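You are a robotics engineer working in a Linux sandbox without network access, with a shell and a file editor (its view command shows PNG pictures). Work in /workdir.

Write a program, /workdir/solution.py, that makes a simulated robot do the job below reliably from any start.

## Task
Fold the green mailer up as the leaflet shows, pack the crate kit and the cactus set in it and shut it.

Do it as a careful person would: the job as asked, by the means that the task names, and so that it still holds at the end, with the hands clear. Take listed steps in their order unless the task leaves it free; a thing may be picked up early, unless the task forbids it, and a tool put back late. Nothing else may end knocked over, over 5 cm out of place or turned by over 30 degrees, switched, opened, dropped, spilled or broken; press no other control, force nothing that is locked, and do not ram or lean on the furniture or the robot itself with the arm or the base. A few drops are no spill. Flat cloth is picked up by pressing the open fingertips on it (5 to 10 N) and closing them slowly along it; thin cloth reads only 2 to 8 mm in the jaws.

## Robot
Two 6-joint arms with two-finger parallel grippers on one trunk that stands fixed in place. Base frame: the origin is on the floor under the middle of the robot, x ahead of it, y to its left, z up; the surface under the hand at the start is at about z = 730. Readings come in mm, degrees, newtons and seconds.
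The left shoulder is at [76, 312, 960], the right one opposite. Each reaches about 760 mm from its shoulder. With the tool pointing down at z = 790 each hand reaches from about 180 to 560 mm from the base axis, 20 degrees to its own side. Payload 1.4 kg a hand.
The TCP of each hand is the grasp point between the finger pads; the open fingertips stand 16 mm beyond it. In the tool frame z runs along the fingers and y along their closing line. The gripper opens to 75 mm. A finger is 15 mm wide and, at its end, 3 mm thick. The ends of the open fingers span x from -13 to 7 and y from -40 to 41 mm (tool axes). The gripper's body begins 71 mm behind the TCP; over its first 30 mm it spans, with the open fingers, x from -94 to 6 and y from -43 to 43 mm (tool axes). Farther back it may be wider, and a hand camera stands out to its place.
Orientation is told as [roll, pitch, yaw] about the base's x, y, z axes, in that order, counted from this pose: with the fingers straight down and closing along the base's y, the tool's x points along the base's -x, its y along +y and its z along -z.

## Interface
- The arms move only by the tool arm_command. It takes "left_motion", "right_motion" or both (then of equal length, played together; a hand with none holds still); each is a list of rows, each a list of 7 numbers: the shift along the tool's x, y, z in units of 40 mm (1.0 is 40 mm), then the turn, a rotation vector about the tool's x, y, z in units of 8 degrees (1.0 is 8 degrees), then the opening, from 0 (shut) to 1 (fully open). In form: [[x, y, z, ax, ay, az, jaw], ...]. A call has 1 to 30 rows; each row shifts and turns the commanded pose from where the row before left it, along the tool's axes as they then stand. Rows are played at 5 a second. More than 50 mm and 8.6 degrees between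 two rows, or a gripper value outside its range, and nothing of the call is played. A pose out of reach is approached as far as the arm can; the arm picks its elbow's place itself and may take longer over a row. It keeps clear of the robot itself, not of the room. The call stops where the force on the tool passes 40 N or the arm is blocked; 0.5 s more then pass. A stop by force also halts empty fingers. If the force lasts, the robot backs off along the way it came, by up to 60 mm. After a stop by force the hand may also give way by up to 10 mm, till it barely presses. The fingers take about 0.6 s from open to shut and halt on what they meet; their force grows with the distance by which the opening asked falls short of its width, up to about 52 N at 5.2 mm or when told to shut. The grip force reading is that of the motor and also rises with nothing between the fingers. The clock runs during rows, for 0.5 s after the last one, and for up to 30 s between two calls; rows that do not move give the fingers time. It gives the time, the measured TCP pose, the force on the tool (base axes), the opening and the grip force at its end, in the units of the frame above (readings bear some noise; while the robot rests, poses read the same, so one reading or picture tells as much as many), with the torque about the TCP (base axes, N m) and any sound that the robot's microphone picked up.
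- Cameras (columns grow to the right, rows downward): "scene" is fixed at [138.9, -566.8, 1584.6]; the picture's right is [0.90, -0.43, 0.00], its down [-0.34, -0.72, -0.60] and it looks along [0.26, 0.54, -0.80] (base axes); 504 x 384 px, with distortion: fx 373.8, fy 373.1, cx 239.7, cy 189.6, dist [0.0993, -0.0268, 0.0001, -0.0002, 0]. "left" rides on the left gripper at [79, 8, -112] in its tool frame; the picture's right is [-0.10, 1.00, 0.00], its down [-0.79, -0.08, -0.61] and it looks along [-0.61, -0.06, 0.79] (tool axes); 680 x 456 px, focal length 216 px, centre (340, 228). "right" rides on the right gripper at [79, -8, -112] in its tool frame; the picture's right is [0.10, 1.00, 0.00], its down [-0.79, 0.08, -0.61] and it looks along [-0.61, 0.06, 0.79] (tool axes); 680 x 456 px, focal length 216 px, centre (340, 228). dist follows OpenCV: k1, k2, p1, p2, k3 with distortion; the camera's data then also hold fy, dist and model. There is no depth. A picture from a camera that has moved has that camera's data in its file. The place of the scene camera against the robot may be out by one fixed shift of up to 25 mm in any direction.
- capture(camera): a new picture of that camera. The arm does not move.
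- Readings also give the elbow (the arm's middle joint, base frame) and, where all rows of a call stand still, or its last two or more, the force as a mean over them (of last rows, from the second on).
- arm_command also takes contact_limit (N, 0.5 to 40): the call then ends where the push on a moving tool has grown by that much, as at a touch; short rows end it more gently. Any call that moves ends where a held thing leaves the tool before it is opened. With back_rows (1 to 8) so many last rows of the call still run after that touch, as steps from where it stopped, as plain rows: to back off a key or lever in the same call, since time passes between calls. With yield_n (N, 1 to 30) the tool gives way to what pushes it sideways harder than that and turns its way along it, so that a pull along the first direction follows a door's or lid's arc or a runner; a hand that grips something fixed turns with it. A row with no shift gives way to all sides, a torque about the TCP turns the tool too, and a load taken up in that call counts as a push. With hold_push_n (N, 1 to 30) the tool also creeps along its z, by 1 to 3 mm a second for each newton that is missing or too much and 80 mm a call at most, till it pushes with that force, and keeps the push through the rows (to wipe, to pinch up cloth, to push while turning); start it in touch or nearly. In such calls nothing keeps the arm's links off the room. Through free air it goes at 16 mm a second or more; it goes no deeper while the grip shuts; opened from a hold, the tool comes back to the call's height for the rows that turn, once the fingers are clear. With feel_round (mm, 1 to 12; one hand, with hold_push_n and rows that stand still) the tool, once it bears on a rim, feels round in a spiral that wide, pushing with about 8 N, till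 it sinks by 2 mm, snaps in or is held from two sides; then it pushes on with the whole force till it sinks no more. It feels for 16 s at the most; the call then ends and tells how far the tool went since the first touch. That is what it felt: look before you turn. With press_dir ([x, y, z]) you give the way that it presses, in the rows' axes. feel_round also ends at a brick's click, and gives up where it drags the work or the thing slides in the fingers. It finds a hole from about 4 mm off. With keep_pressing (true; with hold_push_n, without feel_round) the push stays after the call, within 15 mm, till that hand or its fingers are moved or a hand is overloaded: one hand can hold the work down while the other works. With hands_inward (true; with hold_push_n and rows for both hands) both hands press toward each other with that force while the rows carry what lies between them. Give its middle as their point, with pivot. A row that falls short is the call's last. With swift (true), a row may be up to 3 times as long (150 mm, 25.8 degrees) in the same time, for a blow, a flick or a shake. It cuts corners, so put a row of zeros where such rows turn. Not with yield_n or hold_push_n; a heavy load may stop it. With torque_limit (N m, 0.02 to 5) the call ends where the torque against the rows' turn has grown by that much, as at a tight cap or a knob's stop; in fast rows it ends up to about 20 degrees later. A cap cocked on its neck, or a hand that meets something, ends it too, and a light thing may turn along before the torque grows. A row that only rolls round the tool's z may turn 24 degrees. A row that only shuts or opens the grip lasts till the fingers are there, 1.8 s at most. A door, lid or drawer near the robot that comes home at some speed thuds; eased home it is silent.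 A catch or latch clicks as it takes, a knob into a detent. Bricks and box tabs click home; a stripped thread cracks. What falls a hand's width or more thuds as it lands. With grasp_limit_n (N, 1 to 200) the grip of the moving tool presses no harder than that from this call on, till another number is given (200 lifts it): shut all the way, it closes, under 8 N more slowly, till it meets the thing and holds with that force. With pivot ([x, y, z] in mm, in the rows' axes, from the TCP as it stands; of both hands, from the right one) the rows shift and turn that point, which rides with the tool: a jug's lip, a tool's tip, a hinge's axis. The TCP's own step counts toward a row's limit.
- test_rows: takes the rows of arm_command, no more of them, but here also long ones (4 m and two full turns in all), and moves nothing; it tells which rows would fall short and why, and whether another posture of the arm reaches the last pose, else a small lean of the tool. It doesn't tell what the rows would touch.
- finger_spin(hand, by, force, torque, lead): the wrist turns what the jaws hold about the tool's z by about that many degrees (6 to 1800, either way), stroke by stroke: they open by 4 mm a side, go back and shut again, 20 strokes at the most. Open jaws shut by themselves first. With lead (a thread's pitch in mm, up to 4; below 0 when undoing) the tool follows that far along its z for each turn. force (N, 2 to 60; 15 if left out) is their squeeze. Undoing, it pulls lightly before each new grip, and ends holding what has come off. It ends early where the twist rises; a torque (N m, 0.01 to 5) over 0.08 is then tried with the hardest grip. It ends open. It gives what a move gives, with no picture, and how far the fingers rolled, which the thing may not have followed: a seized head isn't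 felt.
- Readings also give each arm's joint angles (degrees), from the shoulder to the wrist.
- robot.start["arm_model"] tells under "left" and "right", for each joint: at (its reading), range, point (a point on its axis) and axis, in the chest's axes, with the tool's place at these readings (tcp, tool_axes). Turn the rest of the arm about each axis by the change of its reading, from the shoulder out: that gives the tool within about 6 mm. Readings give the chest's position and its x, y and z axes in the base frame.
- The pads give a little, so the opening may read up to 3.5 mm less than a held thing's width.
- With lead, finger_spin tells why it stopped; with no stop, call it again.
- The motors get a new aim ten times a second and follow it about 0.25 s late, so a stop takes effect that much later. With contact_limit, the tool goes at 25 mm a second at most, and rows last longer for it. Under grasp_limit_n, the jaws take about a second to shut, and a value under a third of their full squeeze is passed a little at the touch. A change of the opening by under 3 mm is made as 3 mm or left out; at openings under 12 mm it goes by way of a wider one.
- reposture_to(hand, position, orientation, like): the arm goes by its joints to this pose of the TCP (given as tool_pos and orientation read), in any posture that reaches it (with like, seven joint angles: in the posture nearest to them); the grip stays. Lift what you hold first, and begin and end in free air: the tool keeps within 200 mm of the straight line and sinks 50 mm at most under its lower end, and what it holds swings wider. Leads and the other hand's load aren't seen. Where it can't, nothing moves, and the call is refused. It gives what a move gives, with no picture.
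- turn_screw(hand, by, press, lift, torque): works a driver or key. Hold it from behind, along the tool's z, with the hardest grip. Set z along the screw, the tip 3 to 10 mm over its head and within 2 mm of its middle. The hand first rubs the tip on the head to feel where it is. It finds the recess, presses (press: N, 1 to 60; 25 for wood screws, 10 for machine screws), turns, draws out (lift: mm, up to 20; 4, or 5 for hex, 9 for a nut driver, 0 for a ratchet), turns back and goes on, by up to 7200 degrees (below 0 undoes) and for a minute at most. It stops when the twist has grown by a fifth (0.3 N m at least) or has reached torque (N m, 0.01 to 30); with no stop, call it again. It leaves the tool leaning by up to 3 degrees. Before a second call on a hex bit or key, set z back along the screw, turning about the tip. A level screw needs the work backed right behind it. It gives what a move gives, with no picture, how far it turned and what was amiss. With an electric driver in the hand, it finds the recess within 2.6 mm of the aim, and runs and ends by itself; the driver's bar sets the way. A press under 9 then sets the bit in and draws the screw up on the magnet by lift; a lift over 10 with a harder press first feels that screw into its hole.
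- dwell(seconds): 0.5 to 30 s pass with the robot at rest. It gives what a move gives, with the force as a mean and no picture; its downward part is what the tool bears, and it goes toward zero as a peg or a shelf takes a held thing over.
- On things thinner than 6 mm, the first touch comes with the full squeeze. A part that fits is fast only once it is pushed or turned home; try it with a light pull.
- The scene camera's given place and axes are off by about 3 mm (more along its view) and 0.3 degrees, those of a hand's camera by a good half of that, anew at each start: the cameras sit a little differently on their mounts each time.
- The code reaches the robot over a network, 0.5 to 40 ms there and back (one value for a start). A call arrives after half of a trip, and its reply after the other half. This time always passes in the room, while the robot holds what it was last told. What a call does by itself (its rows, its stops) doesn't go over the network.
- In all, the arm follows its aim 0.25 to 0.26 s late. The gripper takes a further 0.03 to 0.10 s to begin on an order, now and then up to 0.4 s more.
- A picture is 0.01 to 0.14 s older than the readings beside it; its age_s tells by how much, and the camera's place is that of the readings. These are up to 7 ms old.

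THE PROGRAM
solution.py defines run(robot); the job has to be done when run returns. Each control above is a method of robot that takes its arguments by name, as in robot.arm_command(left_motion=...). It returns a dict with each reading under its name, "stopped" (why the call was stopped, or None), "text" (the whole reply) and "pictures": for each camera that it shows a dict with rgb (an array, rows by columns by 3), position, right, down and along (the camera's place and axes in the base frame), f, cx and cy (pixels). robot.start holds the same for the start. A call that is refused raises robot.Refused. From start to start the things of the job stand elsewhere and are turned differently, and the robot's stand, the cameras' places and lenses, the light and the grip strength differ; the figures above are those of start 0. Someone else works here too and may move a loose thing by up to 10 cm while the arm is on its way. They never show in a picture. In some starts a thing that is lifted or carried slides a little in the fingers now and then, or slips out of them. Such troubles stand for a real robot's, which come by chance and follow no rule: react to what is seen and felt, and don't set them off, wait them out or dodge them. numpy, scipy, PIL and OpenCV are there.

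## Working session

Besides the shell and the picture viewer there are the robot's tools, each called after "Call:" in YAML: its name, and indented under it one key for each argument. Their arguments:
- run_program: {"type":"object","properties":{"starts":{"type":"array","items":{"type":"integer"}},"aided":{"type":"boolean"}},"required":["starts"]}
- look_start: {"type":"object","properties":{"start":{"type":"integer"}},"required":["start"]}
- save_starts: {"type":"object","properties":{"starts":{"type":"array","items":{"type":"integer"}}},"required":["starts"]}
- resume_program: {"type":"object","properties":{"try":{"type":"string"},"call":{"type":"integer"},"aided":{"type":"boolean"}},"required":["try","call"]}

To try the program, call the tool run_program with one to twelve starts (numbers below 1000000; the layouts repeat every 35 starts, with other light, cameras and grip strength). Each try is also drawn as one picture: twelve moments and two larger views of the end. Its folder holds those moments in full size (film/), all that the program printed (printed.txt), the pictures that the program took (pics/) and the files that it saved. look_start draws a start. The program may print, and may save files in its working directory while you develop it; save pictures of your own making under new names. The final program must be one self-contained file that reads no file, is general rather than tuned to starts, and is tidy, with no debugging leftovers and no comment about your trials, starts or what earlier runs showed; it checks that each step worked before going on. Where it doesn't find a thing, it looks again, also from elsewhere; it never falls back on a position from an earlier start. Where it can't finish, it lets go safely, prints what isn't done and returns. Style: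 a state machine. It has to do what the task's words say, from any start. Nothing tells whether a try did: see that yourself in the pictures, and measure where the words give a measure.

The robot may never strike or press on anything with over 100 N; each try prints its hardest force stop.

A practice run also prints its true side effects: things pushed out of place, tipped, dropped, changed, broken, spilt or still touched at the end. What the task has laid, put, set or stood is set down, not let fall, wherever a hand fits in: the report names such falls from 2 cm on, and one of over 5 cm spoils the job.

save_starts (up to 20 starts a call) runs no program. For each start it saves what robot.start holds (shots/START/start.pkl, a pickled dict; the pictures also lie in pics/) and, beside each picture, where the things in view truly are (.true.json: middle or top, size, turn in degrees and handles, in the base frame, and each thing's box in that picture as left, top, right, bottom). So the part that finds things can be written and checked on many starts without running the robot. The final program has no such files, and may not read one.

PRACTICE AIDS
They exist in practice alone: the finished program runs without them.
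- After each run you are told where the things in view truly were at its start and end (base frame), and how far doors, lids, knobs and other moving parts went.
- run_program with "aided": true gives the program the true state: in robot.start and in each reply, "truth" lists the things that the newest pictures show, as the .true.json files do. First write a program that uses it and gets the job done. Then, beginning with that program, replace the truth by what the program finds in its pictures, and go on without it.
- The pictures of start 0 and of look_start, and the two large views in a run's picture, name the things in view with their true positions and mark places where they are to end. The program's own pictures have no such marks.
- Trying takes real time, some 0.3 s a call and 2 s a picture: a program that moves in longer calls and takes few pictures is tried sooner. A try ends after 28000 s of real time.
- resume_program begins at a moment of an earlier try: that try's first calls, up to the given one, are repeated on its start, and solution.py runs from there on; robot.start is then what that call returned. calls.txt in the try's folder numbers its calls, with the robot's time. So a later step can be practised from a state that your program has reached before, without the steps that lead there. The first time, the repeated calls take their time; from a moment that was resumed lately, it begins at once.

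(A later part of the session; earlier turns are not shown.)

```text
truly, at the end (base frame, mm): green mailer middle [260.0, -324.0, 870.0], turned -84.0 degrees; crate kit middle [632.0, 112.0, 738.0], turned -25.0 degrees; cactus set middle [614.0, -187.0, 738.0], turned -83.0 degrees; green mailer right front ear middle [268.0, -400.0, 922.0], turned to 88.1 degrees (shut 90.0, open 0.0); green mailer right inner wall middle [299.0, -379.0, 907.0], turned to 83.7 degrees (shut 90.0, open 0.0); green mailer right outer wall middle [289.0, -405.0, 898.0], turned to 84.7 degrees (shut 90.0, open 0.0); green mailer right wall top middle [312.0, -401.0, 919.0], turned to 48.4 degrees (shut 90.0, open 0.0); green mailer front wall middle [244.0, -320.0, 928.0], turned to 79.8 degrees (shut 90.0, open 0.0); green mailer back wall middle [317.0, -321.0, 850.0], turned to 79.9 degrees (shut 90.0, open 0.0); green mailer right lid wing middle [386.0, -402.0, 904.0], turned to 3.6 degrees (shut 90.0, open 0.0); green mailer lid middle [378.0, -310.0, 894.0], turned to 6.0 degrees (shut 90.0, open 0.0); green mailer left back ear middle [297.0, -245.0, 859.0], turned to 101.4 degrees (shut 90.0, open 0.0); green mailer tuck flap middle [434.0, -301.0, 938.0], turned to -0.1 degrees (shut 90.0, open 0.0); green mailer left outer wall middle [249.0, -213.0, 859.0], turned to 0.8 degrees (shut 90.0, open 0.0); green mailer left lid wing middle [369.0, -218.0, 885.0], turned to 0.1 degrees (shut 90.0, open 0.0); green mailer left wall top middle [246.0, -181.0, 857.0], turned to 1.0 degrees (shut 90.0, open 0.0)
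truly, parts that move: green mailer right front ear turns from 90 (shut) to 0 (open) degrees: -0 at the start, -10.3 to 147.7 on the way, 88.1 at the end; green mailer right outer wall turns from 90 (shut) to 0 (open) degrees: -0 at the start, -5.5 to 90.5 on the way, 84.7 at the end; green mailer front wall turns from 90 (shut) to 0 (open) degrees: 0 at the start, 0 to 139.7 on the way, 79.8 at the end; green mailer right wall top turns from 90 (shut) to 0 (open) degrees: -0 at the start, -0.9 to 82.4 on the way, 48.4 at the end; green mailer right inner wall turns from 90 (shut) to 0 (open) degrees: -0 at the start, -0.9 to 119 on the way, 83.7 at the end; green mailer right back ear turns from 90 (shut) to 0 (open) degrees: 0 at the start, -4.3 to 167.7 on the way, 88.1 at the end; green mailer left front ear turns from 90 (shut) to 0 (open) degrees: -0 at the start, -10.3 to 142.3 on the way, 69.6 at the end; green mailer back wall turns from 90 (shut) to 0 (open) degrees: -0 at the start, -2.2 to 137.6 on the way, 79.9 at the end
Not done: roll the right side; raise the left side; roll the left side; pack the crate kit; pack the cactus set; fold the tuck; fold the right wing; fold the left wing; shut the lid (the mailer is not in sight).

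start 125: the program ran to its end; ended at 399 s after 179 calls; force stops 0; side effects: none; picture: runs/078_start125/film.png
truly, at the start (base frame, mm): green mailer middle [442.0, 99.0, 731.0], turned -106.0 degrees; crate kit middle [644.0, 243.0, 738.0], turned 33.0 degrees; green mailer inside top [446.0, 97.0, 733.0], turned -106.0 degrees; cactus set middle [553.0, -125.0, 738.0], turned -32.0 degrees; green mailer left front ear middle [398.0, 217.0, 731.0], turned to -0.0 degrees (shut 90.0, open 0.0); stair tread middle [371.0, -570.0, 772.0], turned -180.0 degrees; green mailer left outer wall middle [474.0, 206.0, 731.0], turned to -0.0 degrees (shut 90.0, open 0.0); green mailer front wall middle [368.0, 120.0, 731.0], turned to 0.0 degrees (shut 90.0, open 0.0); stair tread middle [468.0, -570.0, 772.0], turned -180.0 degrees; green mailer left wall top middle [483.0, 237.0, 731.0], turned to -0.0 degrees (shut 90.0, open 0.0); green mailer left inner wall middle [492.0, 268.0, 731.0], turned to -0.0 degrees (shut 90.0, open 0.0); glazed roof panel middle [218.0, -560.0, 738.0], turned 180.0 degrees; stair tread middle [371.0, -662.0, 772.0], turned -180.0 degrees; newel post middle [570.0, -542.0, 769.0], turned 180.0 degrees; green mailer left back ear middle [543.0, 174.0, 731.0], turned to 0.0 degrees (shut 90.0, open 0.0); stair tread middle [468.0, -662.0, 772.0], turned -180.0 degrees
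truly, at the end (base frame, mm): green mailer middle [402.0, 25.0, 732.0], turned -89.0 degrees; crate kit middle [644.0, 243.0, 738.0], turned 33.0 degrees; green mailer inside top [406.0, 25.0, 733.0], turned -89.0 degrees; cactus set middle [548.0, -144.0, 738.0], turned -14.0 degrees; glazed roof panel middle [218.0, -560.0, 738.0], turned 180.0 degrees; green mailer right inner wall middle [406.0, -152.0, 732.0], turned to -0.0 degrees (shut 90.0, open 0.0); stair tread middle [371.0, -570.0, 772.0], turned -180.0 degrees; green mailer left inner wall middle [398.0, 201.0, 732.0], turned to 0.0 degrees (shut 90.0, open 0.0); green mailer right front ear middle [329.0, -78.0, 731.0], turned to -0.0 degrees (shut 90.0, open 0.0); green mailer right wall top middle [406.0, -120.0, 732.0], turned to 0.1 degrees (shut 90.0, open 0.0); green mailer left wall top middle [399.0, 169.0, 732.0], turned to -0.0 degrees (shut 90.0, open 0.0); green mailer left front ear middle [324.0, 124.0, 731.0], turned to 0.2 degrees (shut 90.0, open 0.0); green mailer right outer wall middle [405.0, -88.0, 732.0], turned to 0.1 degrees (shut 90.0, open 0.0); green mailer left outer wall middle [400.0, 137.0, 732.0], turned to 0.1 degrees (shut 90.0, open 0.0); stair tread middle [468.0, -570.0, 772.0], turned -180.0 degrees; stair tread middle [371.0, -662.0, 772.0], turned -180.0 degrees
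truly, parts that move: green mailer left front ear turns from 90 (shut) to 0 (open) degrees: -0 at the start, -0 to 0.2 on the way, 0.2 at the end; green mailer left outer wall turns from 90 (shut) to 0 (open) degrees: -0 at the start, -0 to 0.2 on the way, 0.1 at the end; green mailer front wall turns from 90 (shut) to 0 (open) degrees: 0 at the start, -0.9 to 0.1 on the way, -0.9 at the end; green mailer left wall top turns from 90 (shut) to 0 (open) degrees: -0 at the start, -0 to 0.1 on the way, -0 at the end; green mailer left inner wall turns from 90 (shut) to 0 (open) degrees: -0 at the start, -0 to -0 on the way, 0 at the end; green mailer left back ear turns from 90 (shut) to 0 (open) degrees: 0 at the start, 0 to 0 on the way, 0 at the end; green mailer right inner wall turns from 90 (shut) to 0 (open) degrees: -0 at the start, -0 to -0 on the way, -0 at the end; green mailer back wall turns from 90 (shut) to 0 (open) degrees: -0 at the start, -0 to 0.1 on the way, 0 at the end
Not done: fold the front wall; fold the back wall; fold the right back ear; fold the left back ear; fold the left front ear; fold the right front ear; raise the right side; roll the right side; raise the left side; roll the left side; pack the crate kit; pack the cactus set; fold the tuck; fold the right wing; fold the left wing; shut the lid (a move was cut short: row 5 (row 5: the arm would meet the robot's body; short by 20.0 mm and 4.0 degrees)).

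start 130: the program ran to its end; ended at 408 s after 241 calls; force stops 1, the hardest at 40 N; side effects: none; picture: runs/078_start130/film.png
truly, at the start (base frame, mm): green mailer middle [423.0, 25.0, 731.0], turned -101.0 degrees; crate kit middle [629.0, 183.0, 738.0], turned 130.0 degrees; green mailer inside top [427.0, 25.0, 733.0], turned -101.0 degrees; cactus set middle [503.0, -256.0, 738.0], turned 67.0 degrees; green mailer left front ear middle [368.0, 139.0, 731.0], turned to -0.0 degrees (shut 90.0, open 0.0); green mailer front wall middle [347.0, 40.0, 731.0], turned to 0.0 degrees (shut 90.0, open 0.0); green mailer left outer wall middle [445.0, 136.0, 731.0], turned to -0.0 degrees (shut 90.0, open 0.0); green mailer left wall top middle [451.0, 168.0, 731.0], turned to -0.0 degrees (shut 90.0, open 0.0); green mailer left inner wall middle [457.0, 199.0, 731.0], turned to -0.0 degrees (shut 90.0, open 0.0); stair tread middle [321.0, -670.0, 772.0], turned -180.0 degrees; glazed roof panel middle [168.0, -660.0, 738.0], turned 180.0 degrees; green mailer right front ear middle [329.0, -59.0, 731.0], turned to -0.0 degrees (shut 90.0, open 0.0); green mailer left back ear middle [517.0, 110.0, 731.0], turned to 0.0 degrees (shut 90.0, open 0.0); stair tread middle [418.0, -670.0, 772.0], turned -180.0 degrees; green mailer back wall middle [499.0, 11.0, 731.0], turned to -0.0 degrees (shut 90.0, open 0.0); green mailer right outer wall middle [402.0, -85.0, 731.0], turned to -0.0 degrees (shut 90.0, open 0.0)
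truly, at the end (base frame, mm): green mailer middle [419.0, 12.0, 732.0], turned -92.0 degrees; crate kit middle [629.0, 183.0, 738.0], turned 130.0 degrees; green mailer inside top [423.0, 11.0, 733.0], turned -92.0 degrees; cactus set middle [503.0, -256.0, 738.0], turned 67.0 degrees; green mailer left inner wall middle [425.0, 188.0, 732.0], turned to 0.0 degrees (shut 90.0, open 0.0); green mailer left wall top middle [424.0, 156.0, 732.0], turned to -0.1 degrees (shut 90.0, open 0.0); green mailer right inner wall middle [414.0, -165.0, 732.0], turned to -0.1 degrees (shut 90.0, open 0.0); green mailer left front ear middle [346.0, 115.0, 732.0], turned to 0.5 degrees (shut 90.0, open 0.0); stair tread middle [321.0, -670.0, 772.0], turned -180.0 degrees; glazed roof panel middle [168.0, -660.0, 738.0], turned 180.0 degrees; green mailer left outer wall middle [423.0, 124.0, 732.0], turned to 0.1 degrees (shut 90.0, open 0.0); green mailer right wall top middle [415.0, -133.0, 732.0], turned to -0.1 degrees (shut 90.0, open 0.0); green mailer right front ear middle [340.0, -87.0, 732.0], turned to 0.3 degrees (shut 90.0, open 0.0); stair tread middle [418.0, -670.0, 772.0], turned -180.0 degrees; green mailer right outer wall middle [416.0, -101.0, 732.0], turned to 0.1 degrees (shut 90.0, open 0.0); green mailer left back ear middle [498.0, 110.0, 732.0], turned to 0.6 degrees (shut 90.0, open 0.0)
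truly, parts that move: green mailer left front ear turns from 90 (shut) to 0 (open) degrees: -0 at the start, -0 to 0.5 on the way, 0.5 at the end; green mailer front wall turns from 90 (shut) to 0 (open) degrees: 0 at the start, 0 to 0.9 on the way, -0 at the end; green mailer left outer wall turns from 90 (shut) to 0 (open) degrees: -0 at the start, -0 to 1 on the way, 0.1 at the end; green mailer left wall top turns from 90 (shut) to 0 (open) degrees: -0 at the start, -0.1 to 0.1 on the way, -0.1 at the end; green mailer left inner wall turns from 90 (shut) to 0 (open) degrees: -0 at the start, -0 to -0 on the way, 0 at the end; green mailer right front ear turns from 90 (shut) to 0 (open) degrees: -0 at the start, -0 to 0.3 on the way, 0.3 at the end; green mailer left back ear turns from 90 (shut) to 0 (open) degrees: 0 at the start, 0 to 0.6 on the way, 0.6 at the end; green mailer back wall turns from 90 (shut) to 0 (open) degrees: -0 at the start, -0.1 to 0.1 on the way, -0.1 at the end
Not done: fold the front wall; fold the back wall; fold the right back ear; fold the left back ear; fold the left front ear; fold the right front ear; raise the right side; roll the right side; raise the left side; roll the left side; pack the crate kit; pack the cactus set; fold the tuck; fold the right wing; fold the left wing; shut the lid (the front wall does not lift).

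start 133: the program ran to its end; ended at 340 s after 210 calls; force stops 0; side effects: none; picture: runs/078_start133/film.png
truly, at the start (base frame, mm): green mailer middle [347.0, -73.0, 731.0], turned -106.0 degrees; crate kit middle [595.0, 110.0, 738.0], turned 3.0 degrees; green mailer inside top [351.0, -74.0, 733.0], turned -106.0 degrees; cactus set middle [608.0, -281.0, 738.0], turned -20.0 degrees; stair tread middle [271.0, -670.0, 772.0], turned -180.0 degrees; glazed roof panel middle [118.0, -660.0, 738.0], turned 180.0 degrees; stair tread middle [368.0, -670.0, 772.0], turned -180.0 degrees; stair tread middle [271.0, -762.0, 772.0], turned -180.0 degrees; green mailer right inner wall middle [298.0, -242.0, 731.0], turned to -0.0 degrees (shut 90.0, open 0.0); stair tread middle [368.0, -762.0, 772.0], turned -180.0 degrees; pole sleeve middle [520.0, -642.0, 763.0], turned 180.0 degrees; green mailer right wall top middle [307.0, -212.0, 731.0], turned to -0.0 degrees (shut 90.0, open 0.0); green mailer left inner wall middle [396.0, 96.0, 731.0], turned to -0.0 degrees (shut 90.0, open 0.0); green mailer right outer wall middle [316.0, -181.0, 731.0], turned to -0.0 degrees (shut 90.0, open 0.0)
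truly, at the end (base frame, mm): green mailer middle [375.0, 15.0, 732.0], turned -91.0 degrees; crate kit middle [608.0, 117.0, 738.0], turned 7.0 degrees; green mailer inside top [379.0, 15.0, 733.0], turned -91.0 degrees; cactus set middle [608.0, -281.0, 738.0], turned -20.0 degrees; green mailer left inner wall middle [377.0, 191.0, 732.0], turned to 0.0 degrees (shut 90.0, open 0.0); green mailer left wall top middle [377.0, 160.0, 732.0], turned to -0.1 degrees (shut 90.0, open 0.0); green mailer right inner wall middle [372.0, -162.0, 732.0], turned to -0.0 degrees (shut 90.0, open 0.0); green mailer left front ear middle [300.0, 117.0, 732.0], turned to 0.0 degrees (shut 90.0, open 0.0); green mailer left outer wall middle [376.0, 127.0, 732.0], turned to 0.2 degrees (shut 90.0, open 0.0); stair tread middle [271.0, -670.0, 772.0], turned -180.0 degrees; green mailer right wall top middle [373.0, -130.0, 732.0], turned to -0.1 degrees (shut 90.0, open 0.0); stair tread middle [368.0, -670.0, 772.0], turned -180.0 degrees; green mailer right front ear middle [297.0, -85.0, 732.0], turned to 0.2 degrees (shut 90.0, open 0.0); green mailer right outer wall middle [373.0, -98.0, 732.0], turned to 0.1 degrees (shut 90.0, open 0.0); glazed roof panel middle [118.0, -660.0, 738.0], turned 180.0 degrees; newel post middle [470.0, -642.0, 769.0], turned 180.0 degrees
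truly, parts that move: green mailer right inner wall turns from 90 (shut) to 0 (open) degrees: -0 at the start, -0 to -0 on the way, -0 at the end; green mailer right wall top turns from 90 (shut) to 0 (open) degrees: -0 at the start, -0.1 to 0.2 on the way, -0.1 at the end; green mailer left inner wall turns from 90 (shut) to 0 (open) degrees: -0 at the start, -0 to -0 on the way, 0 at the end; green mailer right outer wall turns from 90 (shut) to 0 (open) degrees: -0 at the start, -0 to 0.5 on the way, 0.1 at the end; green mailer right back ear turns from 90 (shut) to 0 (open) degrees: 0 at the start, 0 to 0.4 on the way, 0.4 at the end; green mailer right front ear turns from 90 (shut) to 0 (open) degrees: -0 at the start, -0 to 0.2 on the way, 0.2 at the end; green mailer right lid wing turns from 90 (shut) to 0 (open) degrees: 0 at the start, 0 to 0.2 on the way, 0.2 at the end; green mailer back wall turns from 90 (shut) to 0 (open) degrees: -0 at the start, -0 to 0.1 on the way, -0 at the end
Not done: fold the front wall; fold the back wall; fold the right back ear; fold the left back ear; fold the left front ear; fold the right front ear; raise the right side; roll the right side; raise the left side; roll the left side; pack the crate kit; pack the cactus set; fold the tuck; fold the right wing; fold the left wing; shut the lid (the front wall does not lift).
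```

```bash
cd /workdir; for s in 132 111 118 119; do echo "== $s"; grep -A3 "at edge" runs/078_start$s/log.txt | cut -c1-170; done; echo; echo == 116; grep -v "^CK" runs/078_start116/log.txt | cut -c1-150; grep -h anchor runs/078*/log.txt | cut -c1-70 | head -30 | paste - - -
```

```text
== 132
86 at edge r:(62,-97,8) e(2,4,1) F(2,-6,1) g75 l:(25,23,-1) e(1,-2,-5) F(0,0,24) g75 ::  |408,7,-89
92 aim 163.57
93 held r:(62,-23,24) e(2,-14,4) F(1,-6,8) g75 l:(25,23,-2) e(1,-2,-6) F(1,-1,24) g75 :: F=139 Lfe=-9 Rfe=-9 |408,7,-89
96 anchor left [-0.9 -0.8  1.6  0.2 -2.9  0.1]
== 111
93 at edge r:(60,-98,9) e(1,2,0) F(1,-5,0) g75 l:(25,23,-1) e(1,-3,-6) F(-2,0,24) g75 ::  |391,-6,-92
99 aim 151.33
100 held r:(61,-16,31) e(0,-5,4) F(1,-1,6) g74 l:(25,23,-1) e(1,-3,-6) F(-1,0,23) g75 :: F=140 Lfe=-11 Rfe=-11 |392,-6,-92
108 seen lrs 0.94 [388.5  -1.5 -91.4] F~82 :: F=83 Lfe=-1 Rfe=-1 |391,-6,-92
== 118
151 at edge r:(62,-102,5) e(3,1,1) F(2,-4,5) g75 l:(26,20,-1) e(1,-4,-5) F(0,1,23) g73 ::  |364,13,-88
157 aim 157.47
158 held r:(61,-20,27) e(1,-10,3) F(1,-2,5) g75 l:(26,21,-1) e(1,-4,-5) F(-1,1,22) g73 :: F=139 Lfe=-9 Rfe=-9 |365,13,-88
161 anchor left [ 2.1 -0.2  0.2 -0.6  1.   0.1]
== 119
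132 at edge r:(59,-97,10) e(-1,3,-0) F(1,-6,0) g75 l:(22,24,2) e(-1,-1,-2) F(1,-2,25) g75 ::  |391,12,-87
138 aim 149.83
139 held r:(60,-15,31) e(0,-3,3) F(1,-0,5) g75 l:(22,25,2) e(-1,-1,-2) F(1,-2,26) g75 :: F=138 Lfe=-8 Rfe=-8 |391,12,-87
142 anchor left [-3.  -0.1  1.2  0.9 -0.  -3.9]

== 116
46 calibrated 14 0.63 [ 285.7   30.5 -121.6]
48 stayed [ 289.4   30.4 -123.1] [ 326.8   44.1 -110.1]
MISHAP the blank moved while it was measured ['find']
74 anchor left [-3.4 -0.2 -0.1  3.8 -0.  -3.4]
94 calibrated 14 0.54 [ 286.1   30.1 -121.5]
96 stayed [ 288.3   30.3 -121.5] [ 383.2  104.  -153.6]
MISHAP the blank moved while it was measured ['find']
122 anchor left [-1.9 -0.9  0.3  2.1  0.1 -1.9]
142 anchor right [-1.3 -0.   0.1  3.1  0.5  0.2]
142 calibrated 14 0.57 [ 285.7   31.5 -121.3]
144 stayed [ 289.    29.6 -121.3] [ 330.8   35.2 -107.2]
MISHAP the blank moved while it was measured ['find']
190 calibrated 14 0.60 [ 286.6   31.4 -121.4]
192 stayed [ 288.4   30.3 -121.2] [ 367.1   95.4 -143.5]
MISHAP the blank moved while it was measured ['find']
GAVE UP
48 anchor left [-3.   0.3  0.6  2.4 -2.1 -1.5]	64 anchor right [-2.9  0.2  0.6  0.3 -0.8 -0.4]	78 anchor left [-1.8  0.1 -0.   2.6 -0.2 -0.3]
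105 anchor right [-2.2  0.2  0.2 -1.1  0.5 -0.2]	124 anchor left [15.9 -6.4 -4.7 21.6  0.7 22.4]	130 anchor right [ 1.3  0.7 -0.7 13.6  3.6 10.3]
152 anchor right [-1.8 -1.   2.2 -2.2 -0.2  0.2]	162 anchor left [  8.8   6.6 -40.9  77.  107.7  20.1]	220 anchor left [-2.1 -0.1  0.2 -0.1 -0.  -3.1]
223 anchor right [ 0.4  0.3 -0.2  2.5 -0.1  0.9]	286 anchor right [-2.  -0.1  0.1  0.1 -0.5 -0.5]	334 anchor left [-4.5 -6.2  0.1 -5.2 -3.  -0.5]
340 anchor right [ -6.8  -3.9   6.7  -9.7 -12.7  -2.3]	358 anchor left [ 0.9  0.5 -0.6  2.6  0.9  0.4]	42 anchor right [-3.2 -0.8  0.2 -0.5 -2.1 -1.7]
52 anchor right [-4.8 -0.4 -0.6  1.5  0.1 -5.3]	68 anchor left [-1.9 -1.5  4.1 -0.2  0.3 -1.4]	88 anchor left [-1.7 -1.3  1.6  0.1  0.1 -2.2]
123 anchor left [ 0.8 -9.   9.3 -6.9  0.1  1.8]	160 anchor left [-2.1  0.4 -0.2  0.1  1.1  0.4]	207 anchor left [ 0.9 -4.4  1.1  1.2  0.2  2.9]
210 anchor right [-1.  -2.8  1.9  0.4  0.5 -0. ]	286 anchor left [-12.9  -1.4   4.7 -25.5 -27.1 -11.4]	292 anchor right [ -4.9 -15.   16.6 -10.4  -8.3  -1.4]
316 anchor left [-2.7  0.2 -0.5 -2.7 -3.9 -0.2]	322 anchor right [ -6.   -2.6   6.3 -10.5 -14.1  -1. ]	348 anchor left [-24.   -0.1   0.3 -33.3 -45.8 -32.4]
354 anchor right [-32.3 -84.2  67.6 -64.8 -78.9 -17.2]	393 anchor left [-40.9  40.6  -1.9 -46.9 -84.2 -61.9]	399 anchor right [ -1.3 -12.   30.7 -13.1   3.9  21.7]
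```

```bash
cd /workdir && for s in 125 130 133; do echo "== $s"; grep -v anchor runs/078_start$s/log.txt | sed -n '/CK s3/,$p' | cut -c1-150 | head -22; done
```

```text
== 125
CK s3 fold the front wall call 66 t 117 22:50 cpu 12
70 seen r 0.10 [406.9   7.7 -89.8]  ::  |391,15,-88
   # 74 ["right hand out of reach, approached as far as the arm can: row 8 (row 8: the arm would meet the robot's body; short by 17.0 mm and 3.0 degre
MISHAP a move was cut short: row 8 (row 8: the arm would meet the robot's body; short by 17.0 mm and 3.0 degrees) ['fold_front', 'peel_front', 'peel']
CK r81 RETRY a move was cut short: row 8 (row 8: the arm would meet the robot's body; short by 17.0 mm and 3.0 degrees) call 81 t 143 22:51 cpu 14
84 seen lrs 0.57 [408.5  11.4 -90.1] F~-1 ::  |395,19,-89
86 seen r 0.22 [408.5  11.4 -90.1]  ::  |395,19,-89
   # 91 ["right hand out of reach, approached as far as the arm can: row 3 (row 3: the arm would meet the robot's body; short by 11.0 mm and 2.0 degre
MISHAP a move was cut short: row 3 (row 3: the arm would meet the robot's body; short by 11.0 mm and 2.0 degrees) ['fold_front', 'peel_front', 'peel']
   # 92 ["right hand out of reach, approached as far as the arm can: row 1 (row 1: the arm would meet the robot's body; short by 3.0 mm and 0.0 degree
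CK r98 RETRY a move was cut short: row 3 (row 3: the arm would meet the robot's body; short by 11.0 mm and 2.0 degrees) call 98 t 185 22:52 cpu 37
101 seen lrs 0.59 [409.1  10.9 -90.1] F~-1 ::  |395,19,-89
103 seen r 0.18 [409.1  10.9 -90.1]  ::  |395,19,-89
   # 105 ["right hand out of reach, approached as far as the arm can: row 4 (row 4: the arm would meet the robot's body; short by 18.0 mm and 3.0 degr
MISHAP a move was cut short: row 4 (row 4: the arm would meet the robot's body; short by 18.0 mm and 3.0 degrees) ['fold_front', 'peel_front', 'peel']
   # 106 ["right hand out of reach, approached as far as the arm can: row 1 (row 1: the arm would meet the robot's body; short by 4.0 mm and 1.0 degre
   # 107 ["right hand out of reach, approached as far as the arm can: row 1 (row 1: the arm would meet the robot's body; short by 7.0 mm and 0.0 degre
CK r112 RETRY a move was cut short: row 4 (row 4: the arm would meet the robot's body; short by 18.0 mm and 3.0 degrees) call 112 t 225 22:53 cpu 60
115 seen lrs 0.58 [408.7  11.  -90.1] F~-1 ::  |395,19,-89
117 seen r 0.21 [408.7  11.  -90.1]  ::  |395,19,-89
   # 121 ["right hand out of reach, approached as far as the arm can: row 8 (row 8: the arm would meet the robot's body; short by 11.0 mm and 2.0 degr
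MISHAP a move was cut short: row 8 (row 8: the arm would meet the robot's body; short by 11.0 mm and 2.0 degrees) ['fold_front', 'peel_front', 'peel']
== 130
CK s3 fold the front wall call 72 t 127 22:51 cpu 13
76 seen r 0.93 [370.5   9.  -90.4]  ::  |370,4,-92
82 pinch 5.4 r:(57,-40,4) e(1,2,-2) F(2,-6,17) g64 ::  |370,4,-92
83 rolled r:(51,-30,4) e(-7,29,-20) F(2,-6,14) g12 ::  |384,8,-92
85 seen r 0.89 [383.4  13.6 -90.2] F~-0 ::  |384,8,-92
MISHAP the front wall does not lift ['fold_front', 'peel_front']
CK r92 RETRY the front wall does not lift call 92 t 160 22:52 cpu 14
95 seen lrs 0.94 [386.4  13.4 -90.3] F~-1 ::  |384,8,-92
97 seen r 0.93 [383.9  13.3 -90.2]  ::  |384,8,-92
100 pinch 14.2 r:(59,-41,3) e(2,1,-2) F(3,-7,18) g62 ::  |385,9,-92
101 rolled r:(44,-21,3) e(-13,38,-21) F(1,-2,14) g12 ::  |410,17,-92
103 seen r 0.85 [404.3  18.9 -90.5] F~1 ::  |405,13,-92
MISHAP the front wall does not lift ['fold_front', 'peel_front']
CK r110 RETRY the front wall does not lift call 110 t 189 22:53 cpu 18
113 seen lrs 0.95 [406.8  18.8 -90.5] F~-1 ::  |405,13,-92
115 stroke left 0 [ 0. -0.  0.] [427.5  23.7 733. ] [384.7   3.6 733. ] [386.1   4.4 731.5]
118 moved 0.98 [380.3   5.2 -90.5]  ::  |379,0,-92
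122 seen r 0.93 [379.6   4.6 -90.4]  ::  |379,0,-92
128 pinch 11.2 r:(58,-41,4) e(0,1,-2) F(5,-10,19) g61 ::  |381,0,-92
129 rolled r:(51,-32,4) e(-7,33,-23) F(1,-3,11) g0 ::  |392,4,-92
131 seen r 0.90 [392.4   9.9 -91. ] F~1 ::  |392,4,-92
MISHAP the front wall does not lift ['fold_front', 'peel_front']
== 133
CK s3 fold the front wall call 75 t 135 22:50 cpu 12
77 seen r 0.91 [355.7  -0.8 -90.3]  ::  |350,-3,-91
81 pinch 5.0 r:(60,-43,3) e(3,-3,-1) F(5,-5,20) g68 ::  |347,-2,-91
82 rolled r:(56,-36,3) e(-2,16,-14) F(3,-8,17) g32 ::  |354,0,-91
84 seen r 0.86 [359.6   3.  -90.4] F~1 ::  |354,0,-91
MISHAP the front wall does not lift ['fold_front', 'peel_front']
CK r91 RETRY the front wall does not lift call 91 t 160 22:51 cpu 13
94 seen lrs 0.93 [361.2   3.2 -90.6] F~-1 ::  |354,0,-91
96 seen r 0.92 [359.2   2.2 -90.4]  ::  |354,0,-91
102 pinch 5.0 r:(60,-46,3) e(3,-4,-1) F(3,-6,21) g64 ::  |352,0,-91
103 rolled r:(56,-39,4) e(-1,15,-16) F(3,-7,13) g26 ::  |355,2,-91
105 seen r 0.86 [360.8   4.7 -90.3] F~1 ::  |355,2,-91
MISHAP the front wall does not lift ['fold_front', 'peel_front']
CK r112 RETRY the front wall does not lift call 112 t 190 22:52 cpu 16
115 seen lrs 0.93 [362.4   4.8 -90.5] F~-1 ::  |355,2,-91
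117 seen r 0.91 [360.8   3.6 -90.3]  ::  |355,2,-91
123 pinch 5.8 r:(60,-45,3) e(2,-4,-1) F(2,-6,19) g63 ::  |353,2,-91
124 rolled r:(55,-35,4) e(-3,18,-15) F(3,-7,16) g28 ::  |362,5,-91
126 seen r 0.87 [367.3   8.5 -90.2] F~1 ::  |362,5,-91
MISHAP the front wall does not lift ['fold_front', 'peel_front']
CK r133 RETRY the front wall does not lift call 133 t 221 22:52 cpu 20
136 seen lrs 0.93 [368.6   8.6 -90.3] F~-1 ::  |362,5,-91
```

```bash
cd /workdir && sed -n '/CK s1 /,/CK s2 /p' runs/078_start111/log.txt | cut -c1-170; sed -n '/CK s4 /,/CK s5 /p' runs/078_start111/log.txt | cut -c1-190;  sed -n '/CK s4 /,/CK s5 /p' runs/078_start132/log.txt | cut -c1-190; grep -l "broken" runs/*/*.txt | head
```

```text
CK s1 clear the way call 44 t 69 22:49 cpu 7
46 pack crat [0.82, 0.67] [430.8 191.6 326. ] [440.0, 183.0, 738.0] -35.00
48 pack crat [0.81, 0.66] [430.5 191.1 326.2] [440.0, 183.0, 738.0] -35.00
50 pack crat [0.85, 0.71] [431.9 189.4 326. ] [440.0, 183.0, 738.0] -35.00
55 gripped l:(281,-35,7) e(0,-1,-1) F(1,-0,0) g50 ::  |443,-99,-96
   # 58 ['heard: crack']
62 pack cact [0.82, 0.7] [ 577.9 -335.2  279.9] [578.0, -343.0, 738.0] -81.00
64 anchor right [-4.  -3.9  2.2  1.2  0.  -3.5]
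CK s2 slide the blank into place call 64 t 106 22:50 cpu 9
CK s4 fold the back wall call 108 t 218 22:53 cpu 16
110 took l:(25,-51,29) e(-1,2,-1) F(2,-0,1) g2 ::  |396,-6,-92
118 up r:(64,52,111) e(2,5,-6) F(2,5,-0) g3 l:(17,-0,15) e(-2,2,9) F(-0,-5,24) g75 :: F=163 B=92 Lfe=-78 Rfe=-78 Rw=3 |395,-20,-88
122 lid l:(16,50,165) e(-0,0,-2) F(1,0,0) g2 :: F=95 B=68 lid=5 Rfe=-41 |380,-16,-91 tilt 15
131 held l:(12,-68,82) e(-3,2,7) F(-1,0,4) g2 :: B=139 lid=11 Lfe=-33 Lbe=-7 Rfe=-32 |407,-23,-91 tilt 2
135 anchor left [ -0.9 -12.4  12.5  -9.5   1.    0.1]
138 seen lrs 0.83 [401.3 -13.7 -89.7] F~93 B~80 lid~3 Lfe~0 Rfe~0 ::  |403,-19,-91
CK s5 fold the right back ear call 138 t 311 22:57 cpu 21
CK s4 fold the back wall call 101 t 204 22:53 cpu 15
105 took l:(27,-54,28) e(-1,-2,-1) F(-0,1,0) g2 ::  |409,6,-89
113 up r:(63,50,114) e(1,3,-4) F(-1,3,0) g2 l:(11,2,16) e(-9,4,10) F(-3,-6,22) g75 :: F=163 B=94 lid=-4 Lfe=-78 Rfe=-78 Rw=3 |421,-6,-88
117 lid l:(16,45,162) e(0,-2,-4) F(0,-4,0) g2 :: F=95 B=69 lid=5 Rfe=-41 |402,-6,-89 tilt 14
126 held l:(12,-69,80) e(-3,1,4) F(-1,1,3) g2 :: B=140 lid=12 Lfe=-40 Lbe=-7 Rfe=-35 |413,-11,-89 tilt 1
130 anchor left [-4.   0.2  2.  -3.8  0.3  0. ]
133 seen lrs 0.84 [399.9 -18.8 -89.7] F~93 B~81 lid~3 Lfe~0 Rfe~0 ::  |410,-11,-88
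CK s5 fold the right back ear call 133 t 299 22:56 cpu 20
```

```bash
cd /workdir && sed -n '/CK s4 /,$p' runs/078_start106/log.txt | cut -c1-180 | head -70; ls runs/078_start106 | head -30 | tr '\n' ' '; sed -n '125,165p' runs/078_start106/calls.txt | cut -c1-100 | head -8
```

```text
CK s4 fold the back wall call 108 t 215 22:52 cpu 16
110 took l:(25,-52,30) e(-1,1,1) F(1,-1,1) g2 :: F=80 |377,-9,-92
   # 115 ["left hand out of reach, approached as far as the arm can: row 1 (row 1: the arm can't take that pose from this posture; short by 0.0 mm and 5.0 degree"]
MISHAP a move was cut short: row 1 (row 1: the arm can't take that pose from this posture; short by 0.0 mm and 5.0 degrees) ['fold_back', 'raise_back']
124 anchor left [15.9 -6.4 -4.7 21.6  0.7 22.4]
130 anchor right [ 1.3  0.7 -0.7 13.6  3.6 10.3]
CK r130 RETRY a move was cut short: row 1 (row 1: the arm can't take that pose from this posture; short by 0.0 mm and 5.0 degrees) call 130 t 261 22:54 cpu 18
133 seen lrs 0.97 [347.  -36.3 -99.3] F~73 B~-1 lid~1 ::  |347,-43,-100
136 took l:(24,-56,28) e(-1,1,-0) F(0,-0,0) g2 :: F=73 |350,-43,-100
   # 144 ['stopped in row 3 (right hand): the held thing left the tool; the commanded pose is now the measured one']
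145 up r:(70,46,109) e(8,-1,-7) F(4,1,0) g2 l:(13,-3,7) e(-7,-0,1) F(1,-1,4) g75 :: F=81 B=70 lid=16 Lw=-2 Rw=5 |341,-16,-90
149 lid l:(-4,41,230) e(-20,-0,54) F(2,-0,2) g2 :: B=54 lid=13 tuck=7 Ro=2 Rw=-1 |343,0,-92 tilt 19
152 anchor right [-1.8 -1.   2.2 -2.2 -0.2  0.2]
158 held l:(-13,-55,108) e(-28,15,33) F(0,-1,2) g2 :: B=135 lid=16 tuck=3 Ro=-0 Rw=2 |473,-5,-85 tilt 5
162 anchor left [  8.8   6.6 -40.9  77.  107.7  20.1]
165 seen lrs 0.93 [432.9  -3.4 -92.3] F~78 B~77 lid~9 ::  |430,-12,-93
CK s5 fold the right back ear call 165 t 361 22:58 cpu 29
167 seen r 0.93 [428.3  -2.7 -91.9]  :: B=79 lid=6 tuck=-0 |430,-12,-93
172 took r:(13,-55,28) e(-2,-1,-0) F(0,-0,1) g2 :: F=78 |430,-12,-93
180 seen lrs 0.79 [405.7  -4.5 -90.7]  ::  |405,-12,-92
182 lid l:(26,45,140) e(1,-1,-3) F(0,-1,1) g2 :: B=87 |407,-11,-91
184 seen r 0.92 [403.9  -2.7 -89.9] B~86 ::  |407,-11,-91
193 157 r:(53,30,14) e(1,0,-2) F(-0,-2,1) g0 :: Rbe=155 |406,-11,-91
203 seen lrs 0.95 [408.7  -2.8 -90.4] F~75 B~78 Rbe~96 ::  |406,-11,-91
CK s6 fold the left back ear call 203 t 439 23:01 cpu 33
205 lid r:(26,45,140) e(1,-1,-3) F(0,-1,3) g2 :: Rbe=93 |408,-11,-92
207 seen l 0.89 [406.4  -1.3 -91. ] B~86 ::  |408,-11,-92
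216 157 l:(52,30,17) e(1,0,0) F(1,-1,1) g0 :: lid=8 Lbe=153 |407,-11,-92
220 anchor left [-2.1 -0.1  0.2 -0.1 -0.  -3.1]
223 anchor right [ 0.4  0.3 -0.2  2.5 -0.1  0.9]
226 seen lrs 0.95 [410.2  -3.1 -91.1] F~75 B~78 Lbe~88 ::  |407,-11,-92
CK s7 fold the left front ear call 226 t 495 23:03 cpu 37
228 took r:(39,-54,28) e(-0,1,0) F(1,1,1) g2 :: F=75 B=77 lid=6 Lbe=91 |416,-12,-93 tilt 1
231 seen l 0.91 [412.7  -5.1 -90.9] B~75 :: F=85 |414,-12,-92
241 144 l:(55,-29,18) e(-1,-4,-1) F(1,1,-0) g0 :: Lfe=152 |417,-14,-93
251 seen lrs 0.93 [419.1  -5.1 -92.1] F~80 B~75 Lfe~87 :: Lfe=91 |416,-13,-93
CK s8 fold the right front ear call 251 t 550 23:05 cpu 41
253 took l:(39,-52,29) e(-0,1,-0) F(0,0,0) g2 :: F=79 |424,-13,-93
256 seen r 0.91 [418.1  -2.8 -92. ] B~73 :: F=86 |422,-13,-93
265 144 r:(58,-28,17) e(2,-3,-2) F(-0,2,-1) g0 :: Rfe=151 |424,-12,-92
275 seen lrs 0.92 [426.3  -4.  -91.3] F~81 B~74 Rfe~86 :: Rfe=90 |424,-12,-92
CK s9 raise the right side call 275 t 604 23:07 cpu 44
277 seen r 0.93 [421.6  -2.8 -90.9]  :: F=82 B=76 |424,-12,-92
281 took r:(14,-52,30) e(-1,1,0) F(0,0,1) g2 :: F=80 |426,-12,-92
286 anchor right [-2.  -0.1  0.1  0.1 -0.5 -0.5]
289 seen lrs 0.90 [408.   -1.7 -90.6]  ::  |407,-10,-91
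291 lid l:(25,46,139) e(0,-2,-3) F(-1,0,3) g2 :: B=85 |408,-10,-91
293 seen r 0.90 [404.7  -1.4 -89.8] B~85 ::  |408,-10,-91
304 raised r:(116,-4,102) e(3,-1,-4) F(1,-1,-2) g0 l:(31,51,141) e(6,0,-3) F(2,-0,4) g2 :: Ro=65 Rt=8 Ri=7 |412,-1,-90 tilt 1
314 seen lrs 0.94 [410.4   3.  -88. ] F~79 B~78 Ro~32 :: Ro=32 Rt=1 Ri=1 |408,-5,-89
CK s10 roll the right side call 314 t 676 23:10 cpu 49
317 took l:(40,-55,42) e(0,0,-1) F(0,-1,1) g3 :: B=78 |413,-5,-89
320 up r:(98,-4,105) e(3,-2,-4) F(1,1,-1) g0 l:(40,-53,40) e(4,-1,-3) F(-0,-1,6) g3 :: F=86 Ro=81 Rt=5 Ri=4 |412,-5,-89
321 seen r 0.95 [409.2   4.3 -88. ] B~75 Ro~80 ::  |412,-5,-89
322 over r:(52,1,31) e(-0,4,6) F(3,-3,5) g36 l:(40,-53,40) e(4,-0,-3) F(0,-1,7) g3 :: Ro=89 Rt=75 Ri=67 |412,-4,-89
324 shut r:(76,2,24) e(1,6,4) F(-0,2,1) g9 :: Rbe=90 Rt=62 Ri=117 |412,-4,-89
325 rocked r:(78,-1,19) e(2,2,1) F(-1,2,13) g9 ::  |412,-4,-89
   # 326 ['stopped in row 3 (right hand): the force on the tool passed its limit at 40 N (the readings are from after the stop); the commanded pose is now the me']
MISHAP a move was cut short: stopped in row 3 (right hand): the force on the tool passed its limit at 40 N (the readings are from after the stop); the comman ['roll_side', 'lock_ta
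334 anchor left [-4.5 -6.2  0.1 -5.2 -3.  -0.5]
340 anchor right [ -6.8  -3.9   6.7  -9.7 -12.7  -2.3]
CK r340 RETRY a move was cut short: stopped in row 3 (right hand): the force on the tool passed its limit at 40 N (the readings are from after the stop); the commanded pose is now 
343 seen lrs 0.18 [409.2   4.3 -88. ] F~86 B~75 Lfe~87 Rbe~96 Ro~60 Rt~45 Ri~40 :: F=78 Lfe=73 Rfe=88 Rbe=88 Ro=85 Rt=42 Ri=90 |264,-322,-89 tilt 41
MISHAP the mailer is not in sight ['survey', 'look_around']
CK r351 RETRY the mailer is not in sight call 351 t 776 23:15 cpu 97
354 seen lrs 0.17 [409.2   4.3 -88. ] F~86 B~75 Lfe~87 Ro~60 Rt~45 Ri~40 ::  |266,-324,-89 tilt 41
358 anchor left [ 0.9  0.5 -0.6  2.6  0.9  0.4]
MISHAP the mailer is not in sight ['survey', 'look_around']
CK r362 RETRY the mailer is not in sight call 362 t 821 23:17 cpu 144
365 seen lrs 0.18 [409.2   4.3 -88. ] F~86 B~75 Lfe~87 Ro~60 Rt~45 Ri~40 ::  |266,-323,-88 tilt 40
calls.txt ck_r130.pkl ck_r340.pkl ck_r351.pkl ck_r362.pkl ck_r373.pkl ck_s0.pkl ck_s1.pkl ck_s10.pkl ck_s2.pkl ck_s3.pkl ck_s4.pkl ck_s5.pkl ck_s6.pkl ck_s7.pkl ck_s8.pkl ck_s9.pkl film film.png log.txt ob_046.pkl ob_050.pkl ob_052.pkl ob_054.pkl ob_069.pkl ob_076.pkl ob_082.pkl ob_084.pkl ob_091.pkl ob_108.pkl 125 253.4 s arm_command
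126 254.3 s arm_command
127 255.2 s arm_command
128 256.9 s arm_command
129 261.1 s arm_command
130 261.8 s reposture_to
131 261.8 s capture
132 261.8 s capture
```

```bash
cd /workdir && for s in 118 119 107 109 113; do echo "== $s"; grep -E " (over|shut|rocked|raised) |heard|MISHAP" runs/078_start$s/log.txt | sed 's/ [lr]:([^)]*) e([^)]*) F([^)]*) g[0-9]* ::/ ::/2' | cut -c1-150 | head -${N:-16}; done; grep -h -E " (over|shut|rocked) |heard" runs/06*/log.txt | head -14 | cut -c1-150
```

```text
== 118
   # 98 ['heard: thud']
MISHAP the front wall does not lift ['fold_front', 'peel_front']
339 raised r:(115,-4,103) e(3,-1,-3) F(1,-1,-2) g0 l:(31,63,144) e(6,3,-0) F(3,0,5) g2 :: Ro=65 Rt=8 Ri=7 |428,4,-87 tilt 1
357 over r:(51,2,32) e(-0,4,6) F(2,-3,4) g36 l:(39,-52,42) e(3,0,-2) F(1,-2,7) g2 :: Rfe=-59 Rbe=89 Ro=87 Rt=72 Ri=71 |431,0,-87
359 shut r:(75,3,25) e(1,6,5) F(-1,2,2) g8 :: F=86 Rfe=-70 Ro=90 Rt=60 Ri=120 |432,0,-87
360 rocked r:(76,-2,19) e(0,1,1) F(-2,2,13) g9 :: Rfe=-68 Rt=75 Ri=105 |432,0,-87
362 shut r:(74,-1,21) e(-0,2,1) F(-2,2,1) g9 :: Rt=60 Ri=120 |431,0,-87
   # 363 ['heard: click']
363 rocked r:(76,-6,12) e(0,-3,-6) F(-2,2,13) g9 :: B=85 Rt=79 Ri=102 |431,0,-87
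MISHAP the fingers missed the front wall ['recentre', 'take_wall', 'check_grip']
MISHAP the fingers missed the front wall ['recentre', 'take_wall', 'check_grip']
435 raised l:(116,-3,103) e(4,0,-3) F(1,-1,-2) g0 r:(28,61,143) e(3,1,-2) F(1,2,5) g2 :: B=90 lid=1 Lo=66 Lt=8 Li=7 |426,1,-89 tilt 3
452 over l:(51,-1,31) e(1,2,5) F(1,-1,3) g37 r:(39,-57,41) e(3,-1,-2) F(0,-2,6) g2 :: Lfe=-57 Lbe=89 Lo=87 Lt=83 Li=59 |432,1,-89
454 shut l:(76,1,24) e(1,5,5) F(-0,2,2) g8 :: Lfe=-69 Lo=90 Lt=61 Li=119 |433,1,-90
   # 455 ['heard: click']
455 rocked l:(77,-1,19) e(2,2,1) F(-0,1,13) g9 :: Lfe=-67 Lt=82 Li=98 |433,1,-90
== 119
304 raised r:(115,-4,102) e(3,-1,-3) F(2,-2,-2) g0 l:(32,62,141) e(7,4,-2) F(3,2,5) g2 :: Ro=65 Rt=8 Ri=7 |413,17,-87
322 over r:(51,2,31) e(-0,5,5) F(3,-3,4) g37 l:(39,-51,41) e(3,1,-1) F(1,-1,6) g2 :: Rbe=91 Ro=89 Rt=85 Ri=55 |410,14,-86
324 shut r:(76,4,24) e(1,7,5) F(-1,2,1) g8 :: Ro=90 Rt=61 Ri=119 |411,15,-86
   # 325 ['heard: click']
325 rocked r:(78,0,19) e(2,3,1) F(-1,2,12) g9 :: B=87 Rt=80 Ri=100 |411,15,-86
347 raised l:(116,-4,103) e(3,0,-2) F(2,-1,-1) g0 r:(28,60,142) e(3,1,-1) F(1,1,6) g2 :: B=90 Lo=66 Lt=7 Li=6 |419,12,-86 tilt 5
365 over l:(50,2,33) e(-2,5,7) F(2,-3,2) g36 r:(39,-53,41) e(1,0,-2) F(-1,1,5) g3 :: Lo=88 Lt=98 Li=40 |422,11,-87 tilt 1
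367 shut l:(74,5,27) e(-1,7,7) F(-2,2,3) g8 :: Lfe=90 Lo=90 Lt=61 Li=119 |423,11,-88 tilt 1
   # 368 ['heard: click']
368 rocked l:(75,3,23) e(-0,6,5) F(-1,1,14) g9 :: F=87 Lt=83 Li=98 |423,10,-88
MISHAP the crate kit is not in sight ['stow', 'take']
MISHAP the crate kit is not in sight ['stow', 'take']
MISHAP the crate kit is not in sight ['stow', 'take']
MISHAP the crate kit is not in sight ['stow', 'take']
MISHAP the crate kit is not in sight ['stow', 'take']
== 107
251 raised r:(115,-5,102) e(2,-1,-3) F(1,-0,-2) g0 l:(29,60,142) e(4,-0,-2) F(2,1,4) g2 :: B=88 Ro=67 Rt=8 Ri=7 |406,2,-89 tilt 2
269 over r:(52,2,31) e(-0,4,5) F(2,-2,3) g34 l:(39,-53,42) e(3,-1,-1) F(0,-1,7) g2 :: Ro=89 Rt=80 Ri=64 |409,2,-89
271 shut r:(74,3,25) e(0,6,6) F(-1,2,1) g8 :: Rfe=90 Rt=61 Ri=119 |410,3,-89
272 rocked r:(75,-1,20) e(-1,2,2) F(-1,1,13) g9 :: Rt=78 Ri=102 |410,3,-89
274 shut r:(75,-2,21) e(1,2,1) F(-0,1,2) g9 :: Rt=61 Ri=119 |409,2,-89
275 rocked r:(75,-7,13) e(-0,-4,-5) F(-1,1,14) g9 :: Rt=78 Ri=103 |409,2,-89
277 shut r:(75,-2,21) e(1,1,1) F(-1,1,0) g9 :: Rt=61 Ri=119 |409,2,-89
MISHAP a move was cut short: row 11 (row 11: the arm would meet the other arm; short by 5.0 mm and 1.0 degrees) ['roll_side', 'lock_tab']
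301 over r:(51,-2,27) e(-0,0,0) F(1,-1,0) g36 l:(41,-52,42) e(4,1,-1) F(1,-1,7) g2 ::  |412,16,-91
303 shut r:(75,-3,19) e(1,-0,-1) F(-0,0,0) g8 :: Rt=60 Ri=120 |412,16,-91
304 rocked r:(75,-8,13) e(-1,-5,-5) F(-3,1,10) g9 :: Rt=76 Ri=105 |411,16,-91
306 shut r:(74,-1,20) e(1,2,0) F(-1,2,-1) g9 :: Rt=61 Ri=119 |411,16,-91
307 rocked r:(75,-6,11) e(-1,-3,-7) F(-3,3,12) g9 :: Rt=76 Ri=105 |411,16,-91
MISHAP a move was cut short: stopped in row 3 (right hand): the force on the tool passed its limit at 40 N (the readings are from after the stop); the
334 over r:(51,-1,28) e(0,1,1) F(0,0,1) g36 l:(41,-51,41) e(3,-1,-3) F(-0,-2,7) g2 ::  |408,15,-93
336 shut r:(74,-4,20) e(1,-0,-0) F(-3,1,0) g9 :: Rt=61 Ri=119 |409,15,-93
== 109
252 raised r:(116,-5,101) e(4,-1,-4) F(2,-1,-1) g0 l:(31,61,144) e(7,-1,-2) F(2,-2,4) g2 :: Ro=64 Rt=8 Ri=7 |410,9,-90 tilt 1
270 over r:(49,2,34) e(-2,4,7) F(2,-2,3) g36 l:(39,-57,40) e(4,-3,-4) F(-0,-1,8) g3 :: Rbe=96 Ro=90 Rt=82 Ri=57 |414,6,-90
272 shut r:(74,3,26) e(-1,6,6) F(-1,-0,0) g8 :: Rbe=90 Rt=61 Ri=119 |414,7,-90
273 rocked r:(75,0,20) e(-1,3,2) F(-1,2,12) g9 :: Rt=75 Ri=105 |414,7,-90
275 shut r:(76,-1,21) e(1,2,1) F(-2,3,0) g9 :: Rt=60 Ri=119 |413,6,-90
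MISHAP a move was cut short: row 11 (row 11: the arm would meet the other arm; short by 4.0 mm and 1.0 degrees) ['roll_side', 'lock_tab']
300 over r:(38,-4,40) e(-5,-2,11) F(3,-5,8) g54 l:(37,-56,41) e(2,2,-1) F(-0,-1,7) g3 :: B=83 Rbe=113 Ro=78 Rt=-12 Ri=125 |423,18,-92
302 shut r:(32,3,33) e(-19,6,11) F(-2,-0,2) g55 :: B=87 lid=-1 Rbe=124 Ro=82 Rt=-2 Ri=117 |428,21,-91
304 shut r:(38,3,30) e(-13,6,9) F(-1,-0,1) g56 :: B=85 Rbe=100 Ro=76 Rt=5 Ri=112 Rw=1 |427,21,-91
306 shut r:(40,3,29) e(-10,6,8) F(-3,1,0) g56 :: Rfe=87 Rbe=87 Ro=73 Rt=8 |427,21,-91
MISHAP the right tab is not in its slot ['roll_side']
348 over r:(59,-6,28) e(18,-3,1) F(7,-5,7) g58 l:(37,-55,41) e(4,1,-2) F(1,-1,6) g3 :: Rbe=90 Ro=50 Rt=23 Ri=96 |421,9,-89
350 shut r:(55,-3,25) e(5,-0,5) F(-0,-1,4) g58 :: Rbe=112 Ro=59 |421,9,-88
352 shut r:(55,-3,25) e(5,-0,6) F(-1,-2,3) g58 :: Rbe=106 |422,9,-88
354 shut r:(55,-3,25) e(5,0,6) F(-0,-1,3) g58 :: B=82 Rbe=96 |422,9,-88
MISHAP the right tab is not in its slot ['roll_side']
== 113
MISHAP the crate kit is not in sight ['clear_way', 'set_aside']
MISHAP a move was cut short: row 1 (row 1: the arm can't take that pose from this posture; short by 0.0 mm and 3.0 degrees) ['fold_back', 'raise_back'
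286 raised r:(115,-4,103) e(3,-1,-3) F(0,-0,-1) g0 l:(31,52,140) e(6,-1,-4) F(2,0,4) g2 :: Ro=66 Rt=7 Ri=7 |390,16,-89 tilt 2
303 over r:(50,0,30) e(-1,3,4) F(3,-2,2) g36 l:(38,-55,41) e(2,0,-2) F(0,-2,8) g3 :: Rbe=92 Ro=89 Rt=82 Ri=62 |392,12,-89
305 shut r:(75,1,23) e(0,4,3) F(-1,1,-0) g9 :: Rfe=90 Rbe=90 Rt=62 Ri=118 |392,12,-89
306 rocked r:(76,-2,18) e(1,1,-0) F(-0,1,13) g9 :: Rt=76 Ri=104 |392,12,-89
308 shut r:(76,-3,20) e(1,1,0) F(-2,2,-0) g9 :: Rt=61 Ri=119 |392,12,-89
MISHAP a move was cut short: row 11 (row 11: the arm would meet the other arm; short by 4.0 mm and 1.0 degrees) ['roll_side', 'lock_tab']
MISHAP the mailer is not in sight ['survey', 'look_around']
MISHAP the mailer is not in sight ['survey', 'look_around']
MISHAP the mailer is not in sight ['survey', 'look_around']
CHECKPOINT shut call 461 t 986.00
CHECKPOINT shut call 464 t 986.80
CHECKPOINT shut call 453 t 969.10
CHECKPOINT shut call 453 t 957.30
```

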